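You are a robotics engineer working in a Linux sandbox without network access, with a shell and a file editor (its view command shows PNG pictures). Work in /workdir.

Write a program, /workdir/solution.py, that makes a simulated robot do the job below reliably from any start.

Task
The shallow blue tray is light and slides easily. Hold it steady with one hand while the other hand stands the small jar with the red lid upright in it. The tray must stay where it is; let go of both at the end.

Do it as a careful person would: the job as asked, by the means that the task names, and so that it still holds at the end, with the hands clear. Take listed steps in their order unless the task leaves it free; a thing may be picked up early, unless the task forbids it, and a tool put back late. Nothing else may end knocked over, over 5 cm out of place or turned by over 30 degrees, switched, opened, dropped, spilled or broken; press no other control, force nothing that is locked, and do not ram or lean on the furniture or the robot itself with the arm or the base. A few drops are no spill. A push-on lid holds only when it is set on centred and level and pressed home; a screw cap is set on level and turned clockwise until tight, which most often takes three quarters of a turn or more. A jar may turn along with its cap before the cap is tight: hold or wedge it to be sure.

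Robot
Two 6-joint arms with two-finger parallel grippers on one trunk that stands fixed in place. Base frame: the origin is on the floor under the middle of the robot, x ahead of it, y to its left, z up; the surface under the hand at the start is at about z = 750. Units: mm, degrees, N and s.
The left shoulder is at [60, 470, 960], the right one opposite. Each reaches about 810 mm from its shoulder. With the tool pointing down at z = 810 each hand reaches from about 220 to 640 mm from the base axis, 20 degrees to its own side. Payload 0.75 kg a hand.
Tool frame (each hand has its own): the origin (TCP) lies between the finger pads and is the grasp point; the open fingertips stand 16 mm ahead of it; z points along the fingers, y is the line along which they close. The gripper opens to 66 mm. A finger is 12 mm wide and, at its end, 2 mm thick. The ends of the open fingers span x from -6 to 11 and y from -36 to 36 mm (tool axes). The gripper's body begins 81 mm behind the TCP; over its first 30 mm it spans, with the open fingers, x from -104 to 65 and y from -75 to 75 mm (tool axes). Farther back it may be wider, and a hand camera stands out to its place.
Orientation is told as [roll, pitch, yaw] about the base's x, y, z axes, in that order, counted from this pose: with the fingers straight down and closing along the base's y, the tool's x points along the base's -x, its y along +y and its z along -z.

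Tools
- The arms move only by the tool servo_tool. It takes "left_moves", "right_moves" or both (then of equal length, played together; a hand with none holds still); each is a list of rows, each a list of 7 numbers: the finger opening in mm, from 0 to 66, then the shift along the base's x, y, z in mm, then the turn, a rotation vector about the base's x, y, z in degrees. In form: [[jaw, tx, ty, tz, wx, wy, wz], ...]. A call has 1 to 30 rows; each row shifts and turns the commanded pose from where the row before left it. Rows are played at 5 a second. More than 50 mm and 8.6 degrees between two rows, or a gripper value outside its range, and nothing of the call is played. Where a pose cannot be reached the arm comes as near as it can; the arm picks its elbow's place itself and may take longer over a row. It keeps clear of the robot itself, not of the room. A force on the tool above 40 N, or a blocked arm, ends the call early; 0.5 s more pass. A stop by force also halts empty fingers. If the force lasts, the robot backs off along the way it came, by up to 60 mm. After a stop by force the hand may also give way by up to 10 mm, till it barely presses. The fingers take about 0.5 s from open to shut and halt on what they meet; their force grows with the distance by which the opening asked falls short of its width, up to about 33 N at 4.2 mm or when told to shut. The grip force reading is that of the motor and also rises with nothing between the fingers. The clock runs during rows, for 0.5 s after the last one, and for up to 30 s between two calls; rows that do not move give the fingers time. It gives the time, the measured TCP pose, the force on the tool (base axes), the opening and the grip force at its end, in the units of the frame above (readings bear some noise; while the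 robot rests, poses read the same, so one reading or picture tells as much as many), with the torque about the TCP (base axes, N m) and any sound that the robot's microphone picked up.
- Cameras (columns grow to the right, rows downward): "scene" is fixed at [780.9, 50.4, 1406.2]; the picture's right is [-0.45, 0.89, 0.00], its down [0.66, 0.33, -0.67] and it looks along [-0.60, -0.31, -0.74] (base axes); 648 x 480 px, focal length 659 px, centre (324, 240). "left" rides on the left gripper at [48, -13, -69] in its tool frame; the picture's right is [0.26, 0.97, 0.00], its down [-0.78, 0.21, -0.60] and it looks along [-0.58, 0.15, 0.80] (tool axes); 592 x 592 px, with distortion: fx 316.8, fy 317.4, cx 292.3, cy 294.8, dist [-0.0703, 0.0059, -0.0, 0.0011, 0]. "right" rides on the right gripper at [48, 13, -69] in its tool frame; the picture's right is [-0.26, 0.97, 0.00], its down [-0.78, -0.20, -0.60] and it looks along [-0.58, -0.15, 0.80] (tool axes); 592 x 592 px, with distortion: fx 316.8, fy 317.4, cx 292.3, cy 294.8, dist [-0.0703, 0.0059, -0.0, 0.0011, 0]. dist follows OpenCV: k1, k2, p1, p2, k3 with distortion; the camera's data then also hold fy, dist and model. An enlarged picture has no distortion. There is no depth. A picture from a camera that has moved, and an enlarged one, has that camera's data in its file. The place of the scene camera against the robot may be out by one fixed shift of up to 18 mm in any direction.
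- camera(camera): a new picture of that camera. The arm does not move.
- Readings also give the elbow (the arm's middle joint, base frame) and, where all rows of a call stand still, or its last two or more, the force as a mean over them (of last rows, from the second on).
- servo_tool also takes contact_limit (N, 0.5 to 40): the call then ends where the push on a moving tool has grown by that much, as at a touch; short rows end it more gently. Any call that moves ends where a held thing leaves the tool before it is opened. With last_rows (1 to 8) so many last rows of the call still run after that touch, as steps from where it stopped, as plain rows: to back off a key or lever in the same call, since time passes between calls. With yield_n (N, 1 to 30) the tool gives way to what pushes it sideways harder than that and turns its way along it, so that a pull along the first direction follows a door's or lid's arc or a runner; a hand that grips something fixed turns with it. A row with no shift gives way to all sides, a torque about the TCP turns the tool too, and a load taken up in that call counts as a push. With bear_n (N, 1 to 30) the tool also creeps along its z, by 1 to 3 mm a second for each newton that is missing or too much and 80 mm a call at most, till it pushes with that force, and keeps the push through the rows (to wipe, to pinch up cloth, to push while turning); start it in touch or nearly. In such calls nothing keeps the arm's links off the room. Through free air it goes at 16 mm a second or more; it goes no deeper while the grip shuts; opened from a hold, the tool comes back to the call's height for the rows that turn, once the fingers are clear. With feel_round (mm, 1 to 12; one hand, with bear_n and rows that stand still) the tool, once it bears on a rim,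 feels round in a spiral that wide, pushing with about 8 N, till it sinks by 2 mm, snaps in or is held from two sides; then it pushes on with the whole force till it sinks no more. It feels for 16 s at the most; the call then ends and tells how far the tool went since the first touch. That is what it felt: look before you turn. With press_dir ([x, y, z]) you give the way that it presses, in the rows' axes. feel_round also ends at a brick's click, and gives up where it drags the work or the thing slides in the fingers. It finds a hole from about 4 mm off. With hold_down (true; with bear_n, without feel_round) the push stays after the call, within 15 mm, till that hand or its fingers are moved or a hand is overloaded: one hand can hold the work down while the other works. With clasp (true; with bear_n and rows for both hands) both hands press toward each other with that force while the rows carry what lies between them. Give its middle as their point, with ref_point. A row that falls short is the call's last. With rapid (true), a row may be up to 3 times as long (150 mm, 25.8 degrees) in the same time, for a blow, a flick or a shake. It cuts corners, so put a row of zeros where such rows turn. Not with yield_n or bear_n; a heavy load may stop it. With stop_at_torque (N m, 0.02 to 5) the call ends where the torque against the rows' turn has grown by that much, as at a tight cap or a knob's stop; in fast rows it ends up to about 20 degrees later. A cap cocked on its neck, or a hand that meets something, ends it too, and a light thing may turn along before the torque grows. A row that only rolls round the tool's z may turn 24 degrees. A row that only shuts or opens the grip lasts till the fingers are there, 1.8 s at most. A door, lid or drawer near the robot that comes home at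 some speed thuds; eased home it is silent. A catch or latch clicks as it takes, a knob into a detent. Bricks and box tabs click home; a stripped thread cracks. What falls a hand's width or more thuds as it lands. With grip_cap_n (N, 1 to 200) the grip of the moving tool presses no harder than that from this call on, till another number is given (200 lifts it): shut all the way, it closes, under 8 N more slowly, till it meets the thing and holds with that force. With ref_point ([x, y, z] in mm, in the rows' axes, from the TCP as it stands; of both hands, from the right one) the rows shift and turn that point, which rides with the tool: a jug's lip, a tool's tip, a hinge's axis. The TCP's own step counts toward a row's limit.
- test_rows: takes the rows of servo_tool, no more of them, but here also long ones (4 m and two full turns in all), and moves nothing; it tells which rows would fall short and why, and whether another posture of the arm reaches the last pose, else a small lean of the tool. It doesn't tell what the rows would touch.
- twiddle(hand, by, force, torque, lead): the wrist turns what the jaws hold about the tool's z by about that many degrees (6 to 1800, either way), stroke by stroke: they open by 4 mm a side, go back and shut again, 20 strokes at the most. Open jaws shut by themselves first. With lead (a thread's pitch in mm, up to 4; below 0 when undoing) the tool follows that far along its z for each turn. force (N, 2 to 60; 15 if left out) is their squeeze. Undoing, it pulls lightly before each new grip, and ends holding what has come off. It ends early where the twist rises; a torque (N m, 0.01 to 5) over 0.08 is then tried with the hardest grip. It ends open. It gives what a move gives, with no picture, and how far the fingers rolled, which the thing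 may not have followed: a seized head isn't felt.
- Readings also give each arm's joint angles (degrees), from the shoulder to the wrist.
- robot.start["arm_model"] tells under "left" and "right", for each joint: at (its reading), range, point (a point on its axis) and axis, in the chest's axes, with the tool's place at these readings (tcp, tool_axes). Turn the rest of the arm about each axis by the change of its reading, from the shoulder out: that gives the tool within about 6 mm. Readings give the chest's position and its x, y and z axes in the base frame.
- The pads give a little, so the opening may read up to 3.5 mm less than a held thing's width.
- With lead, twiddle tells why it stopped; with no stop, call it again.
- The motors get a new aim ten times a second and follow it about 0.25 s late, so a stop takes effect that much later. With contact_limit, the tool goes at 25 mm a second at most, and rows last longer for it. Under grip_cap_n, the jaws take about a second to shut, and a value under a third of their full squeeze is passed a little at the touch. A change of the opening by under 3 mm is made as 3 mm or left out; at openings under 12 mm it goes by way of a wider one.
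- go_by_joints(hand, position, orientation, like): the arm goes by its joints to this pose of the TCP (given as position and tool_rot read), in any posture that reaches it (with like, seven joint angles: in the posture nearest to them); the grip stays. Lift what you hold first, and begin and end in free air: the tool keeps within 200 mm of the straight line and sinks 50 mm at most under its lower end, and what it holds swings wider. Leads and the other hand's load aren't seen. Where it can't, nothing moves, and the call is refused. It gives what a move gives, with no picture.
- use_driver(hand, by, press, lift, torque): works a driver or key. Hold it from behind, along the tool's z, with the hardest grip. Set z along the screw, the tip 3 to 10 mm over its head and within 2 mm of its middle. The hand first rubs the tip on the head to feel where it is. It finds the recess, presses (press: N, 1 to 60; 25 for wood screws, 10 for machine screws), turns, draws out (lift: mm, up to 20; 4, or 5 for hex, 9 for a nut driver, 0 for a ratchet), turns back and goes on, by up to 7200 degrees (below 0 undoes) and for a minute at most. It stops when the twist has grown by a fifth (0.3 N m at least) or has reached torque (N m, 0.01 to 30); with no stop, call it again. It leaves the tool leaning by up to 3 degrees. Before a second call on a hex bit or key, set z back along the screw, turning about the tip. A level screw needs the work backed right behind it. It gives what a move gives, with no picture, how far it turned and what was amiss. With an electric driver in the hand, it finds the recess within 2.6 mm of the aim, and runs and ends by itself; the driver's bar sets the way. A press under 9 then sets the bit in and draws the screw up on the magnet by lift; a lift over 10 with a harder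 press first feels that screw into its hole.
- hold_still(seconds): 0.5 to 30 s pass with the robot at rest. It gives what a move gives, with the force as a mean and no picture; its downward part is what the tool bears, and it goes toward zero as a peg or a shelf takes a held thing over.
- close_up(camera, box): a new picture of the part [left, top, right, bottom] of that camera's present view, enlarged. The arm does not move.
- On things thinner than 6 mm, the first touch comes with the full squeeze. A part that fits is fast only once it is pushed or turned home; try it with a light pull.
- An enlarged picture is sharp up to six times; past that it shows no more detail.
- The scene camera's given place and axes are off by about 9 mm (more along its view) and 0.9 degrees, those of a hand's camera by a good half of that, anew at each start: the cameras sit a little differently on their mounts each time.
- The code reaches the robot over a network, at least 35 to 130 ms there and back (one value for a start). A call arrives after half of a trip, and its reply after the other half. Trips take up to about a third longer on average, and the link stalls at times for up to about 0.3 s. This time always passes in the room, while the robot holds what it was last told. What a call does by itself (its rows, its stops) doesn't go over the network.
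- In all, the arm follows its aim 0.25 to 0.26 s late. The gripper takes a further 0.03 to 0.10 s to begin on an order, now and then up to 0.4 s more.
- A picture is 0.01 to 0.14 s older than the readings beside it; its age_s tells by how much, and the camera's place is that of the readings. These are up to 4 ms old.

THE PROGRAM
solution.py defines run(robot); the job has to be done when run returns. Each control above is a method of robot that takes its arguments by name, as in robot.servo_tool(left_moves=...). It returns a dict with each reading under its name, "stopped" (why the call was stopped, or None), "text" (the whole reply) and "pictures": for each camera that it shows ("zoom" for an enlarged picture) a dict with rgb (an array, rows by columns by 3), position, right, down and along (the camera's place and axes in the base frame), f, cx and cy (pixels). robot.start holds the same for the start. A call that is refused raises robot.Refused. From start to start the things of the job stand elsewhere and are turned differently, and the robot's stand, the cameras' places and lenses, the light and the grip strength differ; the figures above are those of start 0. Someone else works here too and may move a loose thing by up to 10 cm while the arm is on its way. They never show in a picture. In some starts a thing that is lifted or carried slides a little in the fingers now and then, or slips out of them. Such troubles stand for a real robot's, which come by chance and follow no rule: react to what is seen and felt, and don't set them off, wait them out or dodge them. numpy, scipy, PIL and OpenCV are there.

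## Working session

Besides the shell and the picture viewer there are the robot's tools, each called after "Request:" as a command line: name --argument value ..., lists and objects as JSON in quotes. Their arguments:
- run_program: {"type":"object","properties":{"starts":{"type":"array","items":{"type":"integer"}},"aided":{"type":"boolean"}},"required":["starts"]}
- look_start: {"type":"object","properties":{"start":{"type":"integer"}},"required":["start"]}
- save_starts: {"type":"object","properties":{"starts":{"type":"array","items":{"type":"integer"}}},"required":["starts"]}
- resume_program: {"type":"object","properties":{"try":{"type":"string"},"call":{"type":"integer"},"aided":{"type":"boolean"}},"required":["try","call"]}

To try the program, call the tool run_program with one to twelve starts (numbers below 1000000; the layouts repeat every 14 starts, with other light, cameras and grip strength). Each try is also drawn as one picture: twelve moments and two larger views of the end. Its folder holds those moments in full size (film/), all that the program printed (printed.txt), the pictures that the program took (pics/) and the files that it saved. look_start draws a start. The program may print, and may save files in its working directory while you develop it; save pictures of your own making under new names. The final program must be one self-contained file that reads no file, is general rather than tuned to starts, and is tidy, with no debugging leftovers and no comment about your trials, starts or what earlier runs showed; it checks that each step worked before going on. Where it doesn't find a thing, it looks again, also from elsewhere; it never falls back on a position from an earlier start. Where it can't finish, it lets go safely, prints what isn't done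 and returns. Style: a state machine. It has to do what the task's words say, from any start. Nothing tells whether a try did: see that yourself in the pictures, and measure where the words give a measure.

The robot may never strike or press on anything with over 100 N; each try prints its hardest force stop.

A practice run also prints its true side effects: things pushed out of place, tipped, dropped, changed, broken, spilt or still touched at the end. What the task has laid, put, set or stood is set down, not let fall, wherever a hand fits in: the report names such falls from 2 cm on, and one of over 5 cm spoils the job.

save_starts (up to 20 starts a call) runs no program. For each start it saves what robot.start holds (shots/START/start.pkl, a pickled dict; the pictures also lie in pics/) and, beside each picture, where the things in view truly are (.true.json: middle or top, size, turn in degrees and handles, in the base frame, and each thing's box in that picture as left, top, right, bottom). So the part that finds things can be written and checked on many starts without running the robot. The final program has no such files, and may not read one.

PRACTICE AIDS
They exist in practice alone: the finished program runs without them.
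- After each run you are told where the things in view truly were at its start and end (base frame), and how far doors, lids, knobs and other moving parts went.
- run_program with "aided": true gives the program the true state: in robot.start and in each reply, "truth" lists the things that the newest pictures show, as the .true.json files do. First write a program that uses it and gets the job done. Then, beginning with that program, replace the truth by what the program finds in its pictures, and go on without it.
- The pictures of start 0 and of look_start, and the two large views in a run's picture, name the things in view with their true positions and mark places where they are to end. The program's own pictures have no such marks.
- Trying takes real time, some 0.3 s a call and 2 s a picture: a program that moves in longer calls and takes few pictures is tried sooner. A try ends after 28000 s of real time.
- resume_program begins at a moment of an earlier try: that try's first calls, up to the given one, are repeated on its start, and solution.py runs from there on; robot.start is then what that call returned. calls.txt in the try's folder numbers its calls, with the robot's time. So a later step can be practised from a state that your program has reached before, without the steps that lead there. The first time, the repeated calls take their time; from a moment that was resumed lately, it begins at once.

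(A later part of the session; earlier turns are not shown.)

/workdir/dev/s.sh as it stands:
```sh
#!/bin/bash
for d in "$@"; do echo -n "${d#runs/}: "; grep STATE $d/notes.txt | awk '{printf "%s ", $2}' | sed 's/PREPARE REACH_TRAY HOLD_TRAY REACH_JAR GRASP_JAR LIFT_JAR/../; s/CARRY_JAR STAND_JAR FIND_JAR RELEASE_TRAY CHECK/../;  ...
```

Request:
run_program --starts '[40,41,42,43,44,45,46,47,48,49]'

```text
start 40: the program ran to its end; ended at 79 s after 56 calls; force stops 0; side effects: none; picture: runs/014_start40/film.png
truly, at the start (base frame, mm): blue motor tray middle [425.0, 181.0, 767.0], turned 116.0 degrees; M3 parts jar middle [480.0, 67.0, 777.0], turned -90.0 degrees; blue motor tray top [425.0, 181.0, 752.0], turned 116.0 degrees; blue jar lid middle [480.0, -53.0, 802.0], turned -90.0 degrees; red jar lid middle [480.0, 67.0, 802.0], turned -90.0 degrees; M2 parts jar middle [480.0, -53.0, 777.0], turned -90.0 degrees
truly, at the end (base frame, mm): blue motor tray middle [427.0, 179.0, 767.0], turned 116.0 degrees; M3 parts jar middle [432.0, 159.0, 779.0], turned -99.0 degrees; blue motor tray top [427.0, 179.0, 752.0], turned 116.0 degrees; red jar lid middle [432.0, 159.0, 804.0], turned -99.0 degrees; blue jar lid middle [480.0, -53.0, 802.0], turned -90.0 degrees; M2 parts jar middle [480.0, -53.0, 777.0], turned -90.0 degrees; yellow battery middle [645.0, -300.0, 768.0], turned -90.0 degrees; circuit board middle [675.0, 255.0, 756.0], turned -84.0 degrees; circuit board middle [675.0, 180.0, 756.0], turned -98.0 degrees; battery checker middle [665.0, -200.0, 766.0], turned 0.0 degrees; yellow battery black lead middle [643.0, -401.0, 758.0]; yellow battery red lead middle [650.0, -401.0, 762.0]; parts dish middle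 [685.0, 102.0, 762.0], turned -90.0 degrees; charge lead plug middle [712.0, -236.0, 754.0], turned 180.0 degrees; blue battery middle [735.0, -300.0, 766.0], turned -90.0 degrees; charge lead middle [737.0, -181.0, 753.0]
truly, parts that move: radio throttle stick turns from -25 (shut) to 25 (open) degrees: -25 at the start, -25 to -25 on the way, -25 at the end; radio pitch stick turns from -25 (shut) to 25 (open) degrees: -0 at the start, -0 to -0 on the way, -0 at the end; radio roll gimbal turns from -25 (shut) to 25 (open) degrees: 0 at the start, 0 to 0 on the way, 0 at the end; radio beeper switch turns from -20 (shut) to 20 (open) degrees: -20 at the start, -20 to -20 on the way, -20 at the end; spare 2306 motor bell turns from 0 (shut) to 360 (open) degrees: -0 at the start, -0 to -0 on the way, -0 at the end
The jar stands in the tray, and both hands are clear.

start 41: the program ran to its end; ended at 86 s after 58 calls; force stops 0; side effects: none; picture: runs/014_start41/film.png
truly, at the start (base frame, mm): blue motor tray middle [437.0, 72.0, 767.0], turned -149.0 degrees; M3 parts jar middle [430.0, -94.0, 777.0], turned -90.0 degrees; blue motor tray top [437.0, 72.0, 752.0], turned -149.0 degrees; red jar lid middle [430.0, -94.0, 802.0], turned -90.0 degrees; blue jar lid middle [430.0, -214.0, 802.0], turned -90.0 degrees; M2 parts jar middle [430.0, -214.0, 777.0], turned -90.0 degrees; circuit board middle [625.0, 130.0, 756.0], turned -98.0 degrees; circuit board middle [625.0, 205.0, 756.0], turned -84.0 degrees; parts dish middle [635.0, 52.0, 762.0], turned -90.0 degrees; radio throttle stick middle [664.0, -44.0, 811.0], turned to -25.0 degrees (shut -25.0, open 25.0); radio yaw gimbal middle [676.0, -44.0, 788.0], turned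 to 0.0 degrees (shut -25.0, open 25.0); radio power button middle [672.0, -90.0, 792.0], slid to -0.0 (shut 0.0, open 2.0)
truly, at the end (base frame, mm): blue motor tray middle [438.0, 72.0, 767.0], turned -148.0 degrees; M3 parts jar middle [418.0, 62.0, 779.0], turned -138.0 degrees; blue motor tray top [438.0, 72.0, 752.0], turned -148.0 degrees; blue jar lid middle [430.0, -214.0, 802.0], turned -90.0 degrees; M2 parts jar middle [430.0, -214.0, 777.0], turned -90.0 degrees; red jar lid middle [418.0, 62.0, 804.0], turned -138.0 degrees; circuit board middle [625.0, 205.0, 756.0], turned -84.0 degrees; yellow battery middle [595.0, -350.0, 768.0], turned -90.0 degrees; battery checker middle [615.0, -250.0, 766.0], turned 0.0 degrees; circuit board middle [625.0, 130.0, 756.0], turned -98.0 degrees; radio pitch stick middle [676.0, -136.0, 814.0], turned to -0.0 degrees (shut -25.0, open 25.0); radio roll gimbal middle [676.0, -136.0, 788.0], turned to 0.0 degrees (shut -25.0, open 25.0); charge lead plug middle [662.0, -286.0, 754.0], turned 180.0 degrees; radio power button middle [672.0, -90.0, 792.0], slid to -0.0 (shut 0.0, open 2.0); radio beeper switch middle [708.0, -148.0, 803.0], turned to -20.0 degrees (shut -20.0, open 20.0); yellow battery black lead middle [593.0, -451.0, 758.0]
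truly, parts that move: radio throttle stick turns from -25 (shut) to 25 (open) degrees: -25 at the start, -25 to -25 on the way, -25 at the end; radio yaw gimbal turns from -25 (shut) to 25 (open) degrees: 0 at the start, 0 to 0 on the way, 0 at the end; radio power button slides from 0 (shut) to 2 (open) mm: -0 at the start, -0 to -0 on the way, -0 at the end; radio pitch stick turns from -25 (shut) to 25 (open) degrees: -0 at the start, -0 to -0 on the way, -0 at the end; radio roll gimbal turns from -25 (shut) to 25 (open) degrees: 0 at the start, 0 to 0 on the way, 0 at the end; radio beeper switch turns from -20 (shut) to 20 (open) degrees: -20 at the start, -20 to -20 on the way, -20 at the end
The jar stands in the tray, and both hands are clear.

start 42: the program ran to its end; ended at 87 s after 58 calls; force stops 0; side effects: none; picture: runs/014_start42/film.png
truly, at the start (base frame, mm): blue motor tray middle [446.0, -45.0, 767.0], turned 77.0 degrees; M3 parts jar middle [480.0, -223.0, 777.0], turned -90.0 degrees; blue motor tray top [446.0, -45.0, 752.0], turned 77.0 degrees; blue jar lid middle [480.0, -343.0, 802.0], turned -90.0 degrees; M2 parts jar middle [480.0, -343.0, 777.0], turned -90.0 degrees; red jar lid middle [480.0, -223.0, 802.0], turned -90.0 degrees; yellow battery middle [645.0, -350.0, 768.0], turned -90.0 degrees; yellow battery black lead middle [643.0, -451.0, 758.0]; yellow battery red lead middle [650.0, -451.0, 762.0]; battery checker middle [665.0, -250.0, 766.0], turned 0.0 degrees; yellow battery plug middle [649.0, -526.0, 754.0], turned -180.0 degrees; charge lead plug middle [712.0, -286.0, 754.0], turned 180.0 degrees; blue battery middle [735.0, -350.0, 766.0], turned -90.0 degrees
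truly, at the end (base frame, mm): blue motor tray middle [447.0, -45.0, 767.0], turned 77.0 degrees; M3 parts jar middle [444.0, -64.0, 779.0], turned -91.0 degrees; blue motor tray top [447.0, -45.0, 752.0], turned 77.0 degrees; blue jar lid middle [480.0, -343.0, 802.0], turned -90.0 degrees; M2 parts jar middle [480.0, -343.0, 777.0], turned -90.0 degrees; red jar lid middle [444.0, -64.0, 804.0], turned -91.0 degrees; yellow battery middle [645.0, -350.0, 768.0], turned -90.0 degrees; battery checker middle [665.0, -250.0, 766.0], turned 0.0 degrees; circuit board middle [675.0, 205.0, 756.0], turned -84.0 degrees; circuit board middle [675.0, 130.0, 756.0], turned -98.0 degrees; radio pitch stick middle [726.0, -136.0, 814.0], turned to -0.0 degrees (shut -25.0, open 25.0); charge lead plug middle [712.0, -286.0, 754.0], turned 180.0 degrees; radio roll gimbal middle [726.0, -136.0, 788.0], turned to 0.0 degrees (shut -25.0, open 25.0); yellow battery black lead middle [643.0, -451.0, 758.0]; yellow battery red lead middle [650.0, -451.0, 762.0]; charge lead middle [737.0, -231.0, 753.0]
truly, parts that move: radio pitch stick turns from -25 (shut) to 25 (open) degrees: -0 at the start, -0 to -0 on the way, -0 at the end; radio roll gimbal turns from -25 (shut) to 25 (open) degrees: 0 at the start, 0 to 0 on the way, 0 at the end; radio power button slides from 0 (shut) to 2 (open) mm: -0 at the start, -0 to -0 on the way, -0 at the end; radio beeper switch turns from -20 (shut) to 20 (open) degrees: -20 at the start, -20 to -20 on the way, -20 at the end; radio throttle stick turns from -25 (shut) to 25 (open) degrees: -25 at the start, -25 to -25 on the way, -25 at the end; radio yaw gimbal turns from -25 (shut) to 25 (open) degrees: 0 at the start, 0 to 0 on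 the way, 0 at the end; spare 2306 motor bell turns from 0 (shut) to 360 (open) degrees: -0 at the start, -0 to -0 on the way, -0 at the end
The jar stands in the tray, and both hands are clear.

start 43: the program ran to its end; ended at 79 s after 55 calls; force stops 0; side effects: none; picture: runs/014_start43/film.png
truly, at the start (base frame, mm): blue motor tray middle [315.0, 177.0, 767.0], turned 51.0 degrees; M3 parts jar middle [322.0, -90.0, 777.0], turned -90.0 degrees; blue motor tray top [315.0, 177.0, 752.0], turned 51.0 degrees; red jar lid middle [322.0, -90.0, 802.0], turned -90.0 degrees; blue jar lid middle [322.0, -210.0, 802.0], turned -90.0 degrees; M2 parts jar middle [322.0, -210.0, 777.0], turned -90.0 degrees; radio pitch stick middle [626.0, -86.0, 814.0], turned to -0.0 degrees (shut -25.0, open 25.0); radio throttle stick middle [614.0, 6.0, 811.0], turned to -25.0 degrees (shut -25.0, open 25.0); radio power button middle [622.0, -40.0, 792.0], slid to -0.0 (shut 0.0, open 2.0); battery checker middle [565.0, -200.0, 766.0], turned 0.0 degrees; radio roll gimbal middle [626.0, -86.0, 788.0], turned to 0.0 degrees (shut -25.0, open 25.0); radio controller middle [628.0, -40.0, 774.0], turned -90.0 degrees; radio yaw gimbal middle [626.0, 6.0, 788.0], turned to 0.0 degrees (shut -25.0, open 25.0); circuit board middle [575.0, 255.0, 756.0], turned -84.0 degrees; circuit board middle [575.0, 180.0, 756.0], turned -98.0 degrees; radio beeper switch middle [659.0, -98.0, 803.0], turned to -20.0 degrees (shut -20.0, open 20.0)
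truly, at the end (base frame, mm): blue motor tray middle [316.0, 176.0, 767.0], turned 51.0 degrees; M3 parts jar middle [302.0, 157.0, 779.0], turned -133.0 degrees; blue motor tray top [316.0, 176.0, 752.0], turned 51.0 degrees; red jar lid middle [302.0, 157.0, 804.0], turned -133.0 degrees; blue jar lid middle [322.0, -210.0, 802.0], turned -90.0 degrees; M2 parts jar middle [322.0, -210.0, 777.0], turned -90.0 degrees; circuit board middle [575.0, 255.0, 756.0], turned -84.0 degrees; yellow battery middle [545.0, -300.0, 768.0], turned -90.0 degrees; circuit board middle [575.0, 180.0, 756.0], turned -98.0 degrees; battery checker middle [565.0, -200.0, 766.0], turned 0.0 degrees; parts dish middle [585.0, 102.0, 762.0], turned -90.0 degrees; yellow battery red lead middle [551.0, -401.0, 762.0]; yellow battery black lead middle [543.0, -401.0, 758.0]; charge lead plug middle [612.0, -236.0, 754.0], turned -180.0 degrees; blue battery middle [635.0, -300.0, 766.0], turned -90.0 degrees; radio roll gimbal middle [626.0, -86.0, 788.0], turned to 0.0 degrees (shut -25.0, open 25.0)
truly, parts that move: radio pitch stick turns from -25 (shut) to 25 (open) degrees: -0 at the start, -0 to -0 on the way, -0 at the end; radio throttle stick turns from -25 (shut) to 25 (open) degrees: -25 at the start, -25 to -25 on the way, -25 at the end; radio power button slides from 0 (shut) to 2 (open) mm: -0 at the start, -0 to -0 on the way, -0 at the end; radio roll gimbal turns from -25 (shut) to 25 (open) degrees: 0 at the start, 0 to 0 on the way, 0 at the end; radio yaw gimbal turns from -25 (shut) to 25 (open) degrees: 0 at the start, 0 to 0 on the way, 0 at the end; radio beeper switch turns from -20 (shut) to 20 (open) degrees: -20 at the start, -20 to -20 on the way, -20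 at the end; charger mode dial turns from -30 (shut) to 30 (open) degrees: 30 at the start, 30 to 30 on the way, 30 at the end; charger start button slides from 0 (shut) to 2 (open) mm: -0 at the start, -0 to -0 on the way, -0 at the end
The jar stands in the tray, and both hands are clear.

start 44: the program ran to its end; ended at 80 s after 53 calls; force stops 0; side effects: none; picture: runs/014_start44/film.png
truly, at the start (base frame, mm): blue motor tray middle [492.0, 32.0, 767.0], turned 7.0 degrees; M3 parts jar middle [574.0, -90.0, 777.0], turned -90.0 degrees; blue motor tray top [492.0, 32.0, 752.0], turned 7.0 degrees; red jar lid middle [574.0, -90.0, 802.0], turned -90.0 degrees; blue jar lid middle [574.0, -210.0, 802.0], turned -90.0 degrees; M2 parts jar middle [574.0, -210.0, 777.0], turned -90.0 degrees; parts dish middle [685.0, 102.0, 762.0], turned -90.0 degrees; circuit board middle [675.0, 180.0, 756.0], turned -98.0 degrees; radio throttle stick middle [714.0, 6.0, 811.0], turned to -25.0 degrees (shut -25.0, open 25.0)
truly, at the end (base frame, mm): blue motor tray middle [493.0, 29.0, 767.0], turned 8.0 degrees; M3 parts jar middle [481.0, 27.0, 779.0], turned -82.0 degrees; blue motor tray top [493.0, 29.0, 752.0], turned 8.0 degrees; blue jar lid middle [574.0, -210.0, 802.0], turned -90.0 degrees; M2 parts jar middle [574.0, -210.0, 777.0], turned -90.0 degrees; red jar lid middle [481.0, 27.0, 804.0], turned -82.0 degrees; yellow battery middle [645.0, -300.0, 768.0], turned -90.0 degrees; battery checker middle [665.0, -200.0, 766.0], turned 0.0 degrees; circuit board middle [675.0, 255.0, 756.0], turned -84.0 degrees; circuit board middle [675.0, 180.0, 756.0], turned -98.0 degrees; yellow battery black lead middle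 [643.0, -401.0, 758.0]; yellow battery red lead middle [650.0, -401.0, 762.0]; charge lead plug middle [712.0, -236.0, 754.0], turned 180.0 degrees; parts dish middle [685.0, 102.0, 762.0], turned -90.0 degrees; radio pitch stick middle [726.0, -86.0, 814.0], turned to -0.0 degrees (shut -25.0, open 25.0); blue battery middle [735.0, -300.0, 766.0], turned -90.0 degrees
truly, parts that move: radio throttle stick turns from -25 (shut) to 25 (open) degrees: -25 at the start, -25 to -25 on the way, -25 at the end; radio pitch stick turns from -25 (shut) to 25 (open) degrees: -0 at the start, -0 to -0 on the way, -0 at the end; radio roll gimbal turns from -25 (shut) to 25 (open) degrees: 0 at the start, 0 to 0 on the way, 0 at the end; radio beeper switch turns from -20 (shut) to 20 (open) degrees: -20 at the start, -20 to -20 on the way, -20 at the end; spare 2306 motor bell turns from 0 (shut) to 360 (open) degrees: -0 at the start, -0 to -0 on the way, -0 at the end; radio power button slides from 0 (shut) to 2 (open) mm: -0 at the start, -0 to -0 on the way, -0 at the end; radio yaw gimbal turns from -25 (shut) to 25 (open) degrees: 0 at the start, 0 to 0 on the way, 0 at the end; radio arm switch turns from -20 (shut) to 20 (open) degrees: -20 at the start, -20 to -20 on the way, -20 at the end
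The jar stands in the tray, and both hands are clear.

start 45: the program ran to its end; ended at 82 s after 58 calls; force stops 0; side effects: none; picture: runs/014_start45/film.png
truly, at the start (base frame, mm): blue motor tray middle [397.0, 138.0, 767.0], turned 163.0 degrees; M3 parts jar middle [430.0, -78.0, 777.0], turned -90.0 degrees; blue motor tray top [397.0, 138.0, 752.0], turned 163.0 degrees; red jar lid middle [430.0, -78.0, 802.0], turned -90.0 degrees; blue jar lid middle [430.0, -198.0, 802.0], turned -90.0 degrees; M2 parts jar middle [430.0, -198.0, 777.0], turned -90.0 degrees; circuit board middle [625.0, 130.0, 756.0], turned -98.0 degrees
truly, at the end (base frame, mm): blue motor tray middle [395.0, 137.0, 767.0], turned 163.0 degrees; M3 parts jar middle [378.0, 139.0, 779.0], turned -44.0 degrees; blue motor tray top [395.0, 137.0, 752.0], turned 163.0 degrees; blue jar lid middle [430.0, -198.0, 802.0], turned -90.0 degrees; red jar lid middle [378.0, 139.0, 804.0], turned -44.0 degrees; M2 parts jar middle [430.0, -198.0, 777.0], turned -90.0 degrees; circuit board middle [625.0, 205.0, 756.0], turned -84.0 degrees; yellow battery middle [595.0, -350.0, 768.0], turned -90.0 degrees; battery checker middle [615.0, -250.0, 766.0], turned 0.0 degrees; circuit board middle [625.0, 130.0, 756.0], turned -98.0 degrees; radio pitch stick middle [676.0, -136.0, 814.0], turned to -0.0 degrees (shut -25.0, open 25.0); charge lead plug middle [662.0, -286.0, 754.0], turned -180.0 degrees; radio roll gimbal middle [676.0, -136.0, 788.0], turned to 0.0 degrees (shut -25.0, open 25.0); radio power button middle [672.0, -90.0, 792.0], slid to -0.0 (shut 0.0, open 2.0); yellow battery black lead middle [593.0, -451.0, 758.0]; radio beeper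 switch middle [709.0, -148.0, 803.0], turned to -20.0 degrees (shut -20.0, open 20.0)
truly, parts that move: radio throttle stick turns from -25 (shut) to 25 (open) degrees: -25 at the start, -25 to -25 on the way, -25 at the end; radio pitch stick turns from -25 (shut) to 25 (open) degrees: -0 at the start, -0 to -0 on the way, -0 at the end; radio roll gimbal turns from -25 (shut) to 25 (open) degrees: 0 at the start, 0 to 0 on the way, 0 at the end; radio beeper switch turns from -20 (shut) to 20 (open) degrees: -20 at the start, -20 to -20 on the way, -20 at the end; radio power button slides from 0 (shut) to 2 (open) mm: -0 at the start, -0 to -0 on the way, -0 at the end; radio yaw gimbal turns from -25 (shut) to 25 (open) degrees: 0 at the start, 0 to 0 on the way, 0 at the end; radio arm switch turns from -20 (shut) to 20 (open) degrees: -20 at the start, -20 to -20 on the way, -20 at the end
The jar stands in the tray, and both hands are clear.

start 46: the program ran to its end; ended at 81 s after 52 calls; force stops 0; side effects: none; picture: runs/014_start46/film.png
truly, at the start (base frame, mm): blue motor tray middle [413.0, -132.0, 767.0], turned 179.0 degrees; M3 parts jar middle [430.0, -225.0, 777.0], turned -90.0 degrees; blue motor tray top [413.0, -132.0, 752.0], turned 179.0 degrees; blue jar lid middle [430.0, -345.0, 802.0], turned -90.0 degrees; red jar lid middle [430.0, -225.0, 802.0], turned -90.0 degrees; M2 parts jar middle [430.0, -345.0, 777.0], turned -90.0 degrees; radio throttle stick middle [664.0, 6.0, 811.0], turned to -25.0 degrees (shut -25.0, open 25.0); parts dish middle [635.0, 102.0, 762.0], turned -90.0 degrees; radio power button middle [672.0, -40.0, 792.0], slid to -0.0 (shut 0.0, open 2.0); radio pitch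 stick middle [676.0, -86.0, 814.0], turned to -0.0 degrees (shut -25.0, open 25.0); radio yaw gimbal middle [676.0, 6.0, 788.0], turned to 0.0 degrees (shut -25.0, open 25.0); radio controller middle [678.0, -40.0, 774.0], turned -90.0 degrees; radio roll gimbal middle [676.0, -86.0, 788.0], turned to 0.0 degrees (shut -25.0, open 25.0); circuit board middle [625.0, 180.0, 756.0], turned -98.0 degrees; battery checker middle [615.0, -200.0, 766.0], turned 0.0 degrees; yellow battery middle [595.0, -300.0, 768.0], turned -90.0 degrees
truly, at the end (base frame, mm): blue motor tray middle [413.0, -132.0, 767.0], turned 179.0 degrees; M3 parts jar middle [439.0, -131.0, 779.0], turned -84.0 degrees; blue motor tray top [413.0, -132.0, 752.0], turned 179.0 degrees; blue jar lid middle [430.0, -345.0, 802.0], turned -90.0 degrees; red jar lid middle [439.0, -131.0, 804.0], turned -84.0 degrees; M2 parts jar middle [430.0, -345.0, 777.0], turned -90.0 degrees; yellow battery middle [595.0, -300.0, 768.0], turned -90.0 degrees; battery checker middle [615.0, -200.0, 766.0], turned 0.0 degrees; circuit board middle [625.0, 255.0, 756.0], turned -84.0 degrees; circuit board middle [625.0, 180.0, 756.0], turned -98.0 degrees; yellow battery black lead middle [593.0, -401.0, 758.0]; yellow battery red lead middle [601.0, -401.0, 762.0]; charge lead plug middle [662.0, -236.0, 754.0], turned -180.0 degrees; parts dish middle [635.0, 102.0, 762.0], turned -90.0 degrees; blue battery middle [685.0, -300.0, 766.0], turned -90.0 degrees; charge lead middle [687.0, -181.0, 753.0]
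truly, parts that move: radio throttle stick turns from -25 (shut) to 25 (open) degrees: -25 at the start, -25 to -25 on the way, -25 at the end; radio power button slides from 0 (shut) to 2 (open) mm: -0 at the start, -0 to -0 on the way, -0 at the end; radio pitch stick turns from -25 (shut) to 25 (open) degrees: -0 at the start, -0 to -0 on the way, -0 at the end; radio yaw gimbal turns from -25 (shut) to 25 (open) degrees: 0 at the start, 0 to 0 on the way, 0 at the end; radio roll gimbal turns from -25 (shut) to 25 (open) degrees: 0 at the start, 0 to 0 on the way, 0 at the end; charger mode dial turns from -30 (shut) to 30 (open) degrees: 30 at the start, 30 to 30 on the way, 30 at the end; charger start button slides from 0 (shut) to 2 (open) mm: -0 at the start, -0 to -0 on the way, -0 at the end; charger stop button slides from 0 (shut) to 2 (open) mm: -0 at the start, -0 to -0 on the way, -0 at the end
The jar stands in the tray, and both hands are clear.

start 47: the program ran to its end; ended at 80 s after 57 calls; force stops 0; side effects: none; picture: runs/014_start47/film.png
truly, at the start (base frame, mm): blue motor tray middle [375.0, 174.0, 767.0], turned -110.0 degrees; M3 parts jar middle [395.0, -90.0, 777.0], turned -90.0 degrees; blue motor tray top [375.0, 174.0, 752.0], turned -110.0 degrees; red jar lid middle [395.0, -90.0, 802.0], turned -90.0 degrees; circuit board middle [625.0, 255.0, 756.0], turned -84.0 degrees; blue jar lid middle [395.0, -210.0, 802.0], turned -90.0 degrees; circuit board middle [625.0, 180.0, 756.0], turned -98.0 degrees; M2 parts jar middle [395.0, -210.0, 777.0], turned -90.0 degrees; parts dish middle [635.0, 102.0, 762.0], turned -90.0 degrees; radio throttle stick middle [664.0, 6.0, 811.0], turned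 to -25.0 degrees (shut -25.0, open 25.0); solder wire tube middle [751.0, 258.0, 757.0], turned -20.0 degrees; soldering iron middle [763.0, 370.0, 790.0], turned 0.0 degrees; radio yaw gimbal middle [676.0, 6.0, 788.0], turned to 0.0 degrees (shut -25.0, open 25.0); nail brush middle [770.0, 185.0, 767.0], turned -10.0 degrees; iron stand middle [750.0, 370.0, 775.0], turned -90.0 degrees; soldering iron cord middle [659.0, 506.0, 756.0]
truly, at the end (base frame, mm): blue motor tray middle [374.0, 174.0, 767.0], turned -110.0 degrees; M3 parts jar middle [367.0, 155.0, 779.0], turned -57.0 degrees; blue motor tray top [374.0, 174.0, 752.0], turned -110.0 degrees; blue jar lid middle [395.0, -210.0, 802.0], turned -90.0 degrees; red jar lid middle [367.0, 155.0, 804.0], turned -57.0 degrees; M2 parts jar middle [395.0, -210.0, 777.0], turned -90.0 degrees; yellow battery middle [595.0, -300.0, 768.0], turned -90.0 degrees; circuit board middle [625.0, 255.0, 756.0], turned -84.0 degrees; battery checker middle [615.0, -200.0, 766.0], turned 0.0 degrees; circuit board middle [625.0, 180.0, 756.0], turned -98.0 degrees; yellow battery black lead middle [593.0, -401.0, 758.0]; yellow battery red lead middle [600.0, -401.0, 762.0]; parts dish middle [635.0, 102.0, 762.0], turned -90.0 degrees; charge lead plug middle [662.0, -236.0, 754.0], turned 180.0 degrees; blue battery middle [685.0, -300.0, 766.0], turned -90.0 degrees; radio roll gimbal middle [676.0, -86.0, 788.0], turned to 0.0 degrees (shut -25.0, open 25.0)
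truly, parts that move: radio throttle stick turns from -25 (shut) to 25 (open) degrees: -25 at the start, -25 to -25 on the way, -25 at the end; radio yaw gimbal turns from -25 (shut) to 25 (open) degrees: 0 at the start, 0 to 0 on the way, 0 at the end; radio pitch stick turns from -25 (shut) to 25 (open) degrees: -0 at the start, -0 to -0 on the way, -0 at the end; radio roll gimbal turns from -25 (shut) to 25 (open) degrees: 0 at the start, 0 to 0 on the way, 0 at the end; radio power button slides from 0 (shut) to 2 (open) mm: -0 at the start, -0 to -0 on the way, -0 at the end; radio arm switch turns from -20 (shut) to 20 (open) degrees: -20 at the start, -20 to -20 on the way, -20 at the end
The jar stands in the tray, and both hands are clear.

start 48: the program ran to its end; ended at 93 s after 56 calls; force stops 0; side effects: none; picture: runs/014_start48/film.png
truly, at the start (base frame, mm): blue motor tray middle [365.0, -8.0, 767.0], turned -180.0 degrees; M3 parts jar middle [380.0, -142.0, 777.0], turned -90.0 degrees; blue motor tray top [365.0, -8.0, 752.0], turned -180.0 degrees; blue jar lid middle [380.0, -262.0, 802.0], turned -90.0 degrees; yellow battery red lead middle [551.0, -401.0, 762.0]; yellow battery middle [545.0, -300.0, 768.0], turned -90.0 degrees; yellow battery black lead middle [543.0, -401.0, 758.0]; M2 parts jar middle [380.0, -262.0, 777.0], turned -90.0 degrees; yellow battery plug middle [549.0, -476.0, 754.0], turned -180.0 degrees; blue battery black lead middle [633.0, -401.0, 758.0]; blue battery middle [635.0, -300.0, 766.0], turned -90.0 degrees; blue battery red lead middle [641.0, -401.0, 761.0]; battery checker middle [565.0, -200.0, 766.0], turned 0.0 degrees; red jar lid middle [380.0, -142.0, 802.0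], turned -90.0 degrees; blue battery plug middle [639.0, -476.0, 754.0], turned -180.0 degrees; charge lead plug middle [612.0, -236.0, 754.0], turned -180.0 degrees
truly, at the end (base frame, mm): blue motor tray middle [368.0, -10.0, 767.0], turned -179.0 degrees; M3 parts jar middle [390.0, -9.0, 779.0], turned -82.0 degrees; blue motor tray top [368.0, -10.0, 752.0], turned -179.0 degrees; blue jar lid middle [380.0, -262.0, 802.0], turned -90.0 degrees; M2 parts jar middle [380.0, -262.0, 777.0], turned -90.0 degrees; yellow battery middle [545.0, -300.0, 768.0], turned -90.0 degrees; circuit board middle [575.0, 255.0, 756.0], turned -84.0 degrees; battery checker middle [565.0, -200.0, 766.0], turned 0.0 degrees; circuit board middle [575.0, 180.0, 756.0], turned -98.0 degrees; red jar lid middle [390.0, -9.0, 804.0], turned -82.0 degrees; charge lead plug middle [612.0, -236.0, 754.0], turned -180.0 degrees; yellow battery red lead middle [551.0, -401.0, 762.0]; yellow battery black lead middle [543.0, -401.0, 758.0]; parts dish middle [585.0, 102.0, 762.0], turned -90.0 degrees; blue battery middle [635.0, -300.0, 766.0], turned -90.0 degrees; charge lead middle [637.0, -181.0, 753.0]
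truly, parts that move: spare 2306 motor bell turns from 0 (shut) to 360 (open) degrees: -0 at the start, -0 to -0 on the way, -0 at the end
The jar stands in the tray, and both hands are clear.

start 49: the program ran to its end; ended at 87 s after 57 calls; force stops 0; side effects: none; picture: runs/014_start49/film.png
truly, at the start (base frame, mm): blue motor tray middle [448.0, 28.0, 767.0], turned -143.0 degrees; M3 parts jar middle [430.0, -150.0, 777.0], turned -90.0 degrees; blue motor tray top [448.0, 28.0, 752.0], turned -143.0 degrees; red jar lid middle [430.0, -150.0, 802.0], turned -90.0 degrees; blue jar lid middle [430.0, -270.0, 802.0], turned -90.0 degrees; M2 parts jar middle [430.0, -270.0, 777.0], turned -90.0 degrees; yellow battery middle [595.0, -300.0, 768.0], turned -90.0 degrees; battery checker middle [615.0, -200.0, 766.0], turned 0.0 degrees; radio pitch stick middle [676.0, -86.0, 814.0], turned to -0.0 degrees (shut -25.0, open 25.0); circuit board middle [625.0, 180.0, 756.0], turned -98.0 degrees; parts dish middle [635.0, 102.0, 762.0], turned -90.0 degrees; charge lead plug middle [662.0, -236.0, 754.0], turned 180.0 degrees; radio throttle stick middle [664.0, 6.0, 811.0], turned to -25.0 degrees (shut -25.0, open 25.0); yellow battery black lead middle [593.0, -401.0, 758.0]; yellow battery red lead middle [600.0, -401.0, 762.0]; radio roll gimbal middle [676.0, -86.0, 788.0], turned to 0.0 degrees (shut -25.0, open 25.0)
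truly, at the end (base frame, mm): blue motor tray middle [449.0, 27.0, 767.0], turned -143.0 degrees; M3 parts jar middle [431.0, 14.0, 779.0], turned -126.0 degrees; blue motor tray top [449.0, 27.0, 752.0], turned -143.0 degrees; blue jar lid middle [430.0, -270.0, 802.0], turned -90.0 degrees; M2 parts jar middle [430.0, -270.0, 777.0], turned -90.0 degrees; yellow battery middle [595.0, -300.0, 768.0], turned -90.0 degrees; red jar lid middle [431.0, 14.0, 804.0], turned -126.0 degrees; battery checker middle [615.0, -200.0, 766.0], turned 0.0 degrees; circuit board middle [625.0, 255.0, 756.0], turned -84.0 degrees; circuit board middle [625.0, 180.0, 756.0], turned -98.0 degrees; yellow battery black lead middle [593.0, -401.0, 758.0]; yellow battery red lead middle [600.0, -401.0, 762.0]; charge lead plug middle [662.0, -236.0, 754.0], turned 180.0 degrees; parts dish middle [635.0, 102.0, 762.0], turned -90.0 degrees; radio pitch stick middle [676.0, -86.0, 814.0], turned to -0.0 degrees (shut -25.0, open 25.0); blue battery middle [685.0, -300.0, 766.0], turned -90.0 degrees
truly, parts that move: radio pitch stick turns from -25 (shut) to 25 (open) degrees: -0 at the start, -0 to -0 on the way, -0 at the end; radio throttle stick turns from -25 (shut) to 25 (open) degrees: -25 at the start, -25 to -25 on the way, -25 at the end; radio roll gimbal turns from -25 (shut) to 25 (open) degrees: 0 at the start, 0 to 0 on the way, 0 at the end; radio beeper switch turns from -20 (shut) to 20 (open) degrees: -20 at the start, -20 to -20 on the way, -20 at the end; radio yaw gimbal turns from -25 (shut) to 25 (open) degrees: 0 at the start, 0 to 0 on the way, 0 at the end; radio power button slides from 0 (shut) to 2 (open) mm: -0 at the start, -0 to -0 on the way, -0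 at the end
The jar stands in the tray, and both hands are clear.
```

```bash
cd /workdir; ls; ls dev; cat dev/build.sh; wc -l dev/p*.py; bash dev/s.sh runs/014_*
```

```text
dev
dev_old
dev_v2
pics
runs
shots
solution.py
start0
build.sh
draw.py
fingerfit.py
fingerfit2.py
fingers.pkl
hook.py
m_left.png
m_right.png
m_scene.png
mont.py
n.sh
p1.py
p2.py
p3.py
s.sh
t.png
t1.py
t10.py
t11.py
t12.py
t13.py
t2.png
t2.py
t3.py
t4.py
t5.py
t6.py
t7.py
t8.py
t9.py
#!/bin/bash
cd /workdir; cat dev/p1.py dev/p2.py dev/p3.py dev/draw.py dev/hook.py $@ > solution.py; python3 -c "import solution"
  433 dev/p1.py
  350 dev/p2.py
  585 dev/p3.py
 1368 total
014_start40: .. .. slide 0.0 0.0  [-5.4 -5.0 40.6]  [ 0.7 -6.5 44.2]  [-0.2 -1.8 41.8] down 6 3 -0 -1 -0 drift 2.00 none:0
014_start41: .. .. slide 0.0 0.1 slide 0.0 0.0  [ 8. 10.0 42.4 ]  [ 0.0 -0.1 41.6] down 7 2 0 0 drift 1.55 none:0
014_start42: .. .. slide 0.2 0.1 slide 0.2 0.1  [ 1.9 1.8 43.9] down 6 4 1 1 1 drift 0.72 none:1
014_start43: .. .. slide 1.0 0.4 slide 1.4 0.5  [-4.5 5.2 39.8]  [ 0.8 0.3 42.9] down 3 2 0 drift 1.39 none:2
014_start44: .. .. slide 0.6 0.2  [ 7.0 -4.8 45.2]  [ 0.1 -0.0 41.7] down 6 2 -0 1 drift 2.81 none:0
014_start45: .. .. slide 0.0 0.0 slide 1.6 0.2  [ 7.8 -6.1 38.0]  [ 3.0 1.0 42.6] down 5 3 0 -0 -0 drift 2.55 none:0
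014_start46: .. .. slide 0.3 0.3  [ 3.2 -1.6 43.8] down 8 4 1 1 0 drift 0.40 none:2
014_start47: .. .. slide 0.0 0.0 slide 1.4 0.3  [-4.2 10.9 38.3]  [ 0.6 0.7 39.3] down 6 4 0 0 0 drift 1.21 none:0
014_start48: .. .. slide 1.1 0.6  [-10.5 -4.6 41.6]  [-1.3 1.0 42.7] down 6 3 0 -0 -0 drift 3.27 none:1
014_start49: .. .. slide 0.2 0.2 slide 0.5 0.1  [-8.1 -7.4 35.5]  [ 1.0 0.7 40.8] down 7 4 1 0 0 drift 1.35 none:0
```

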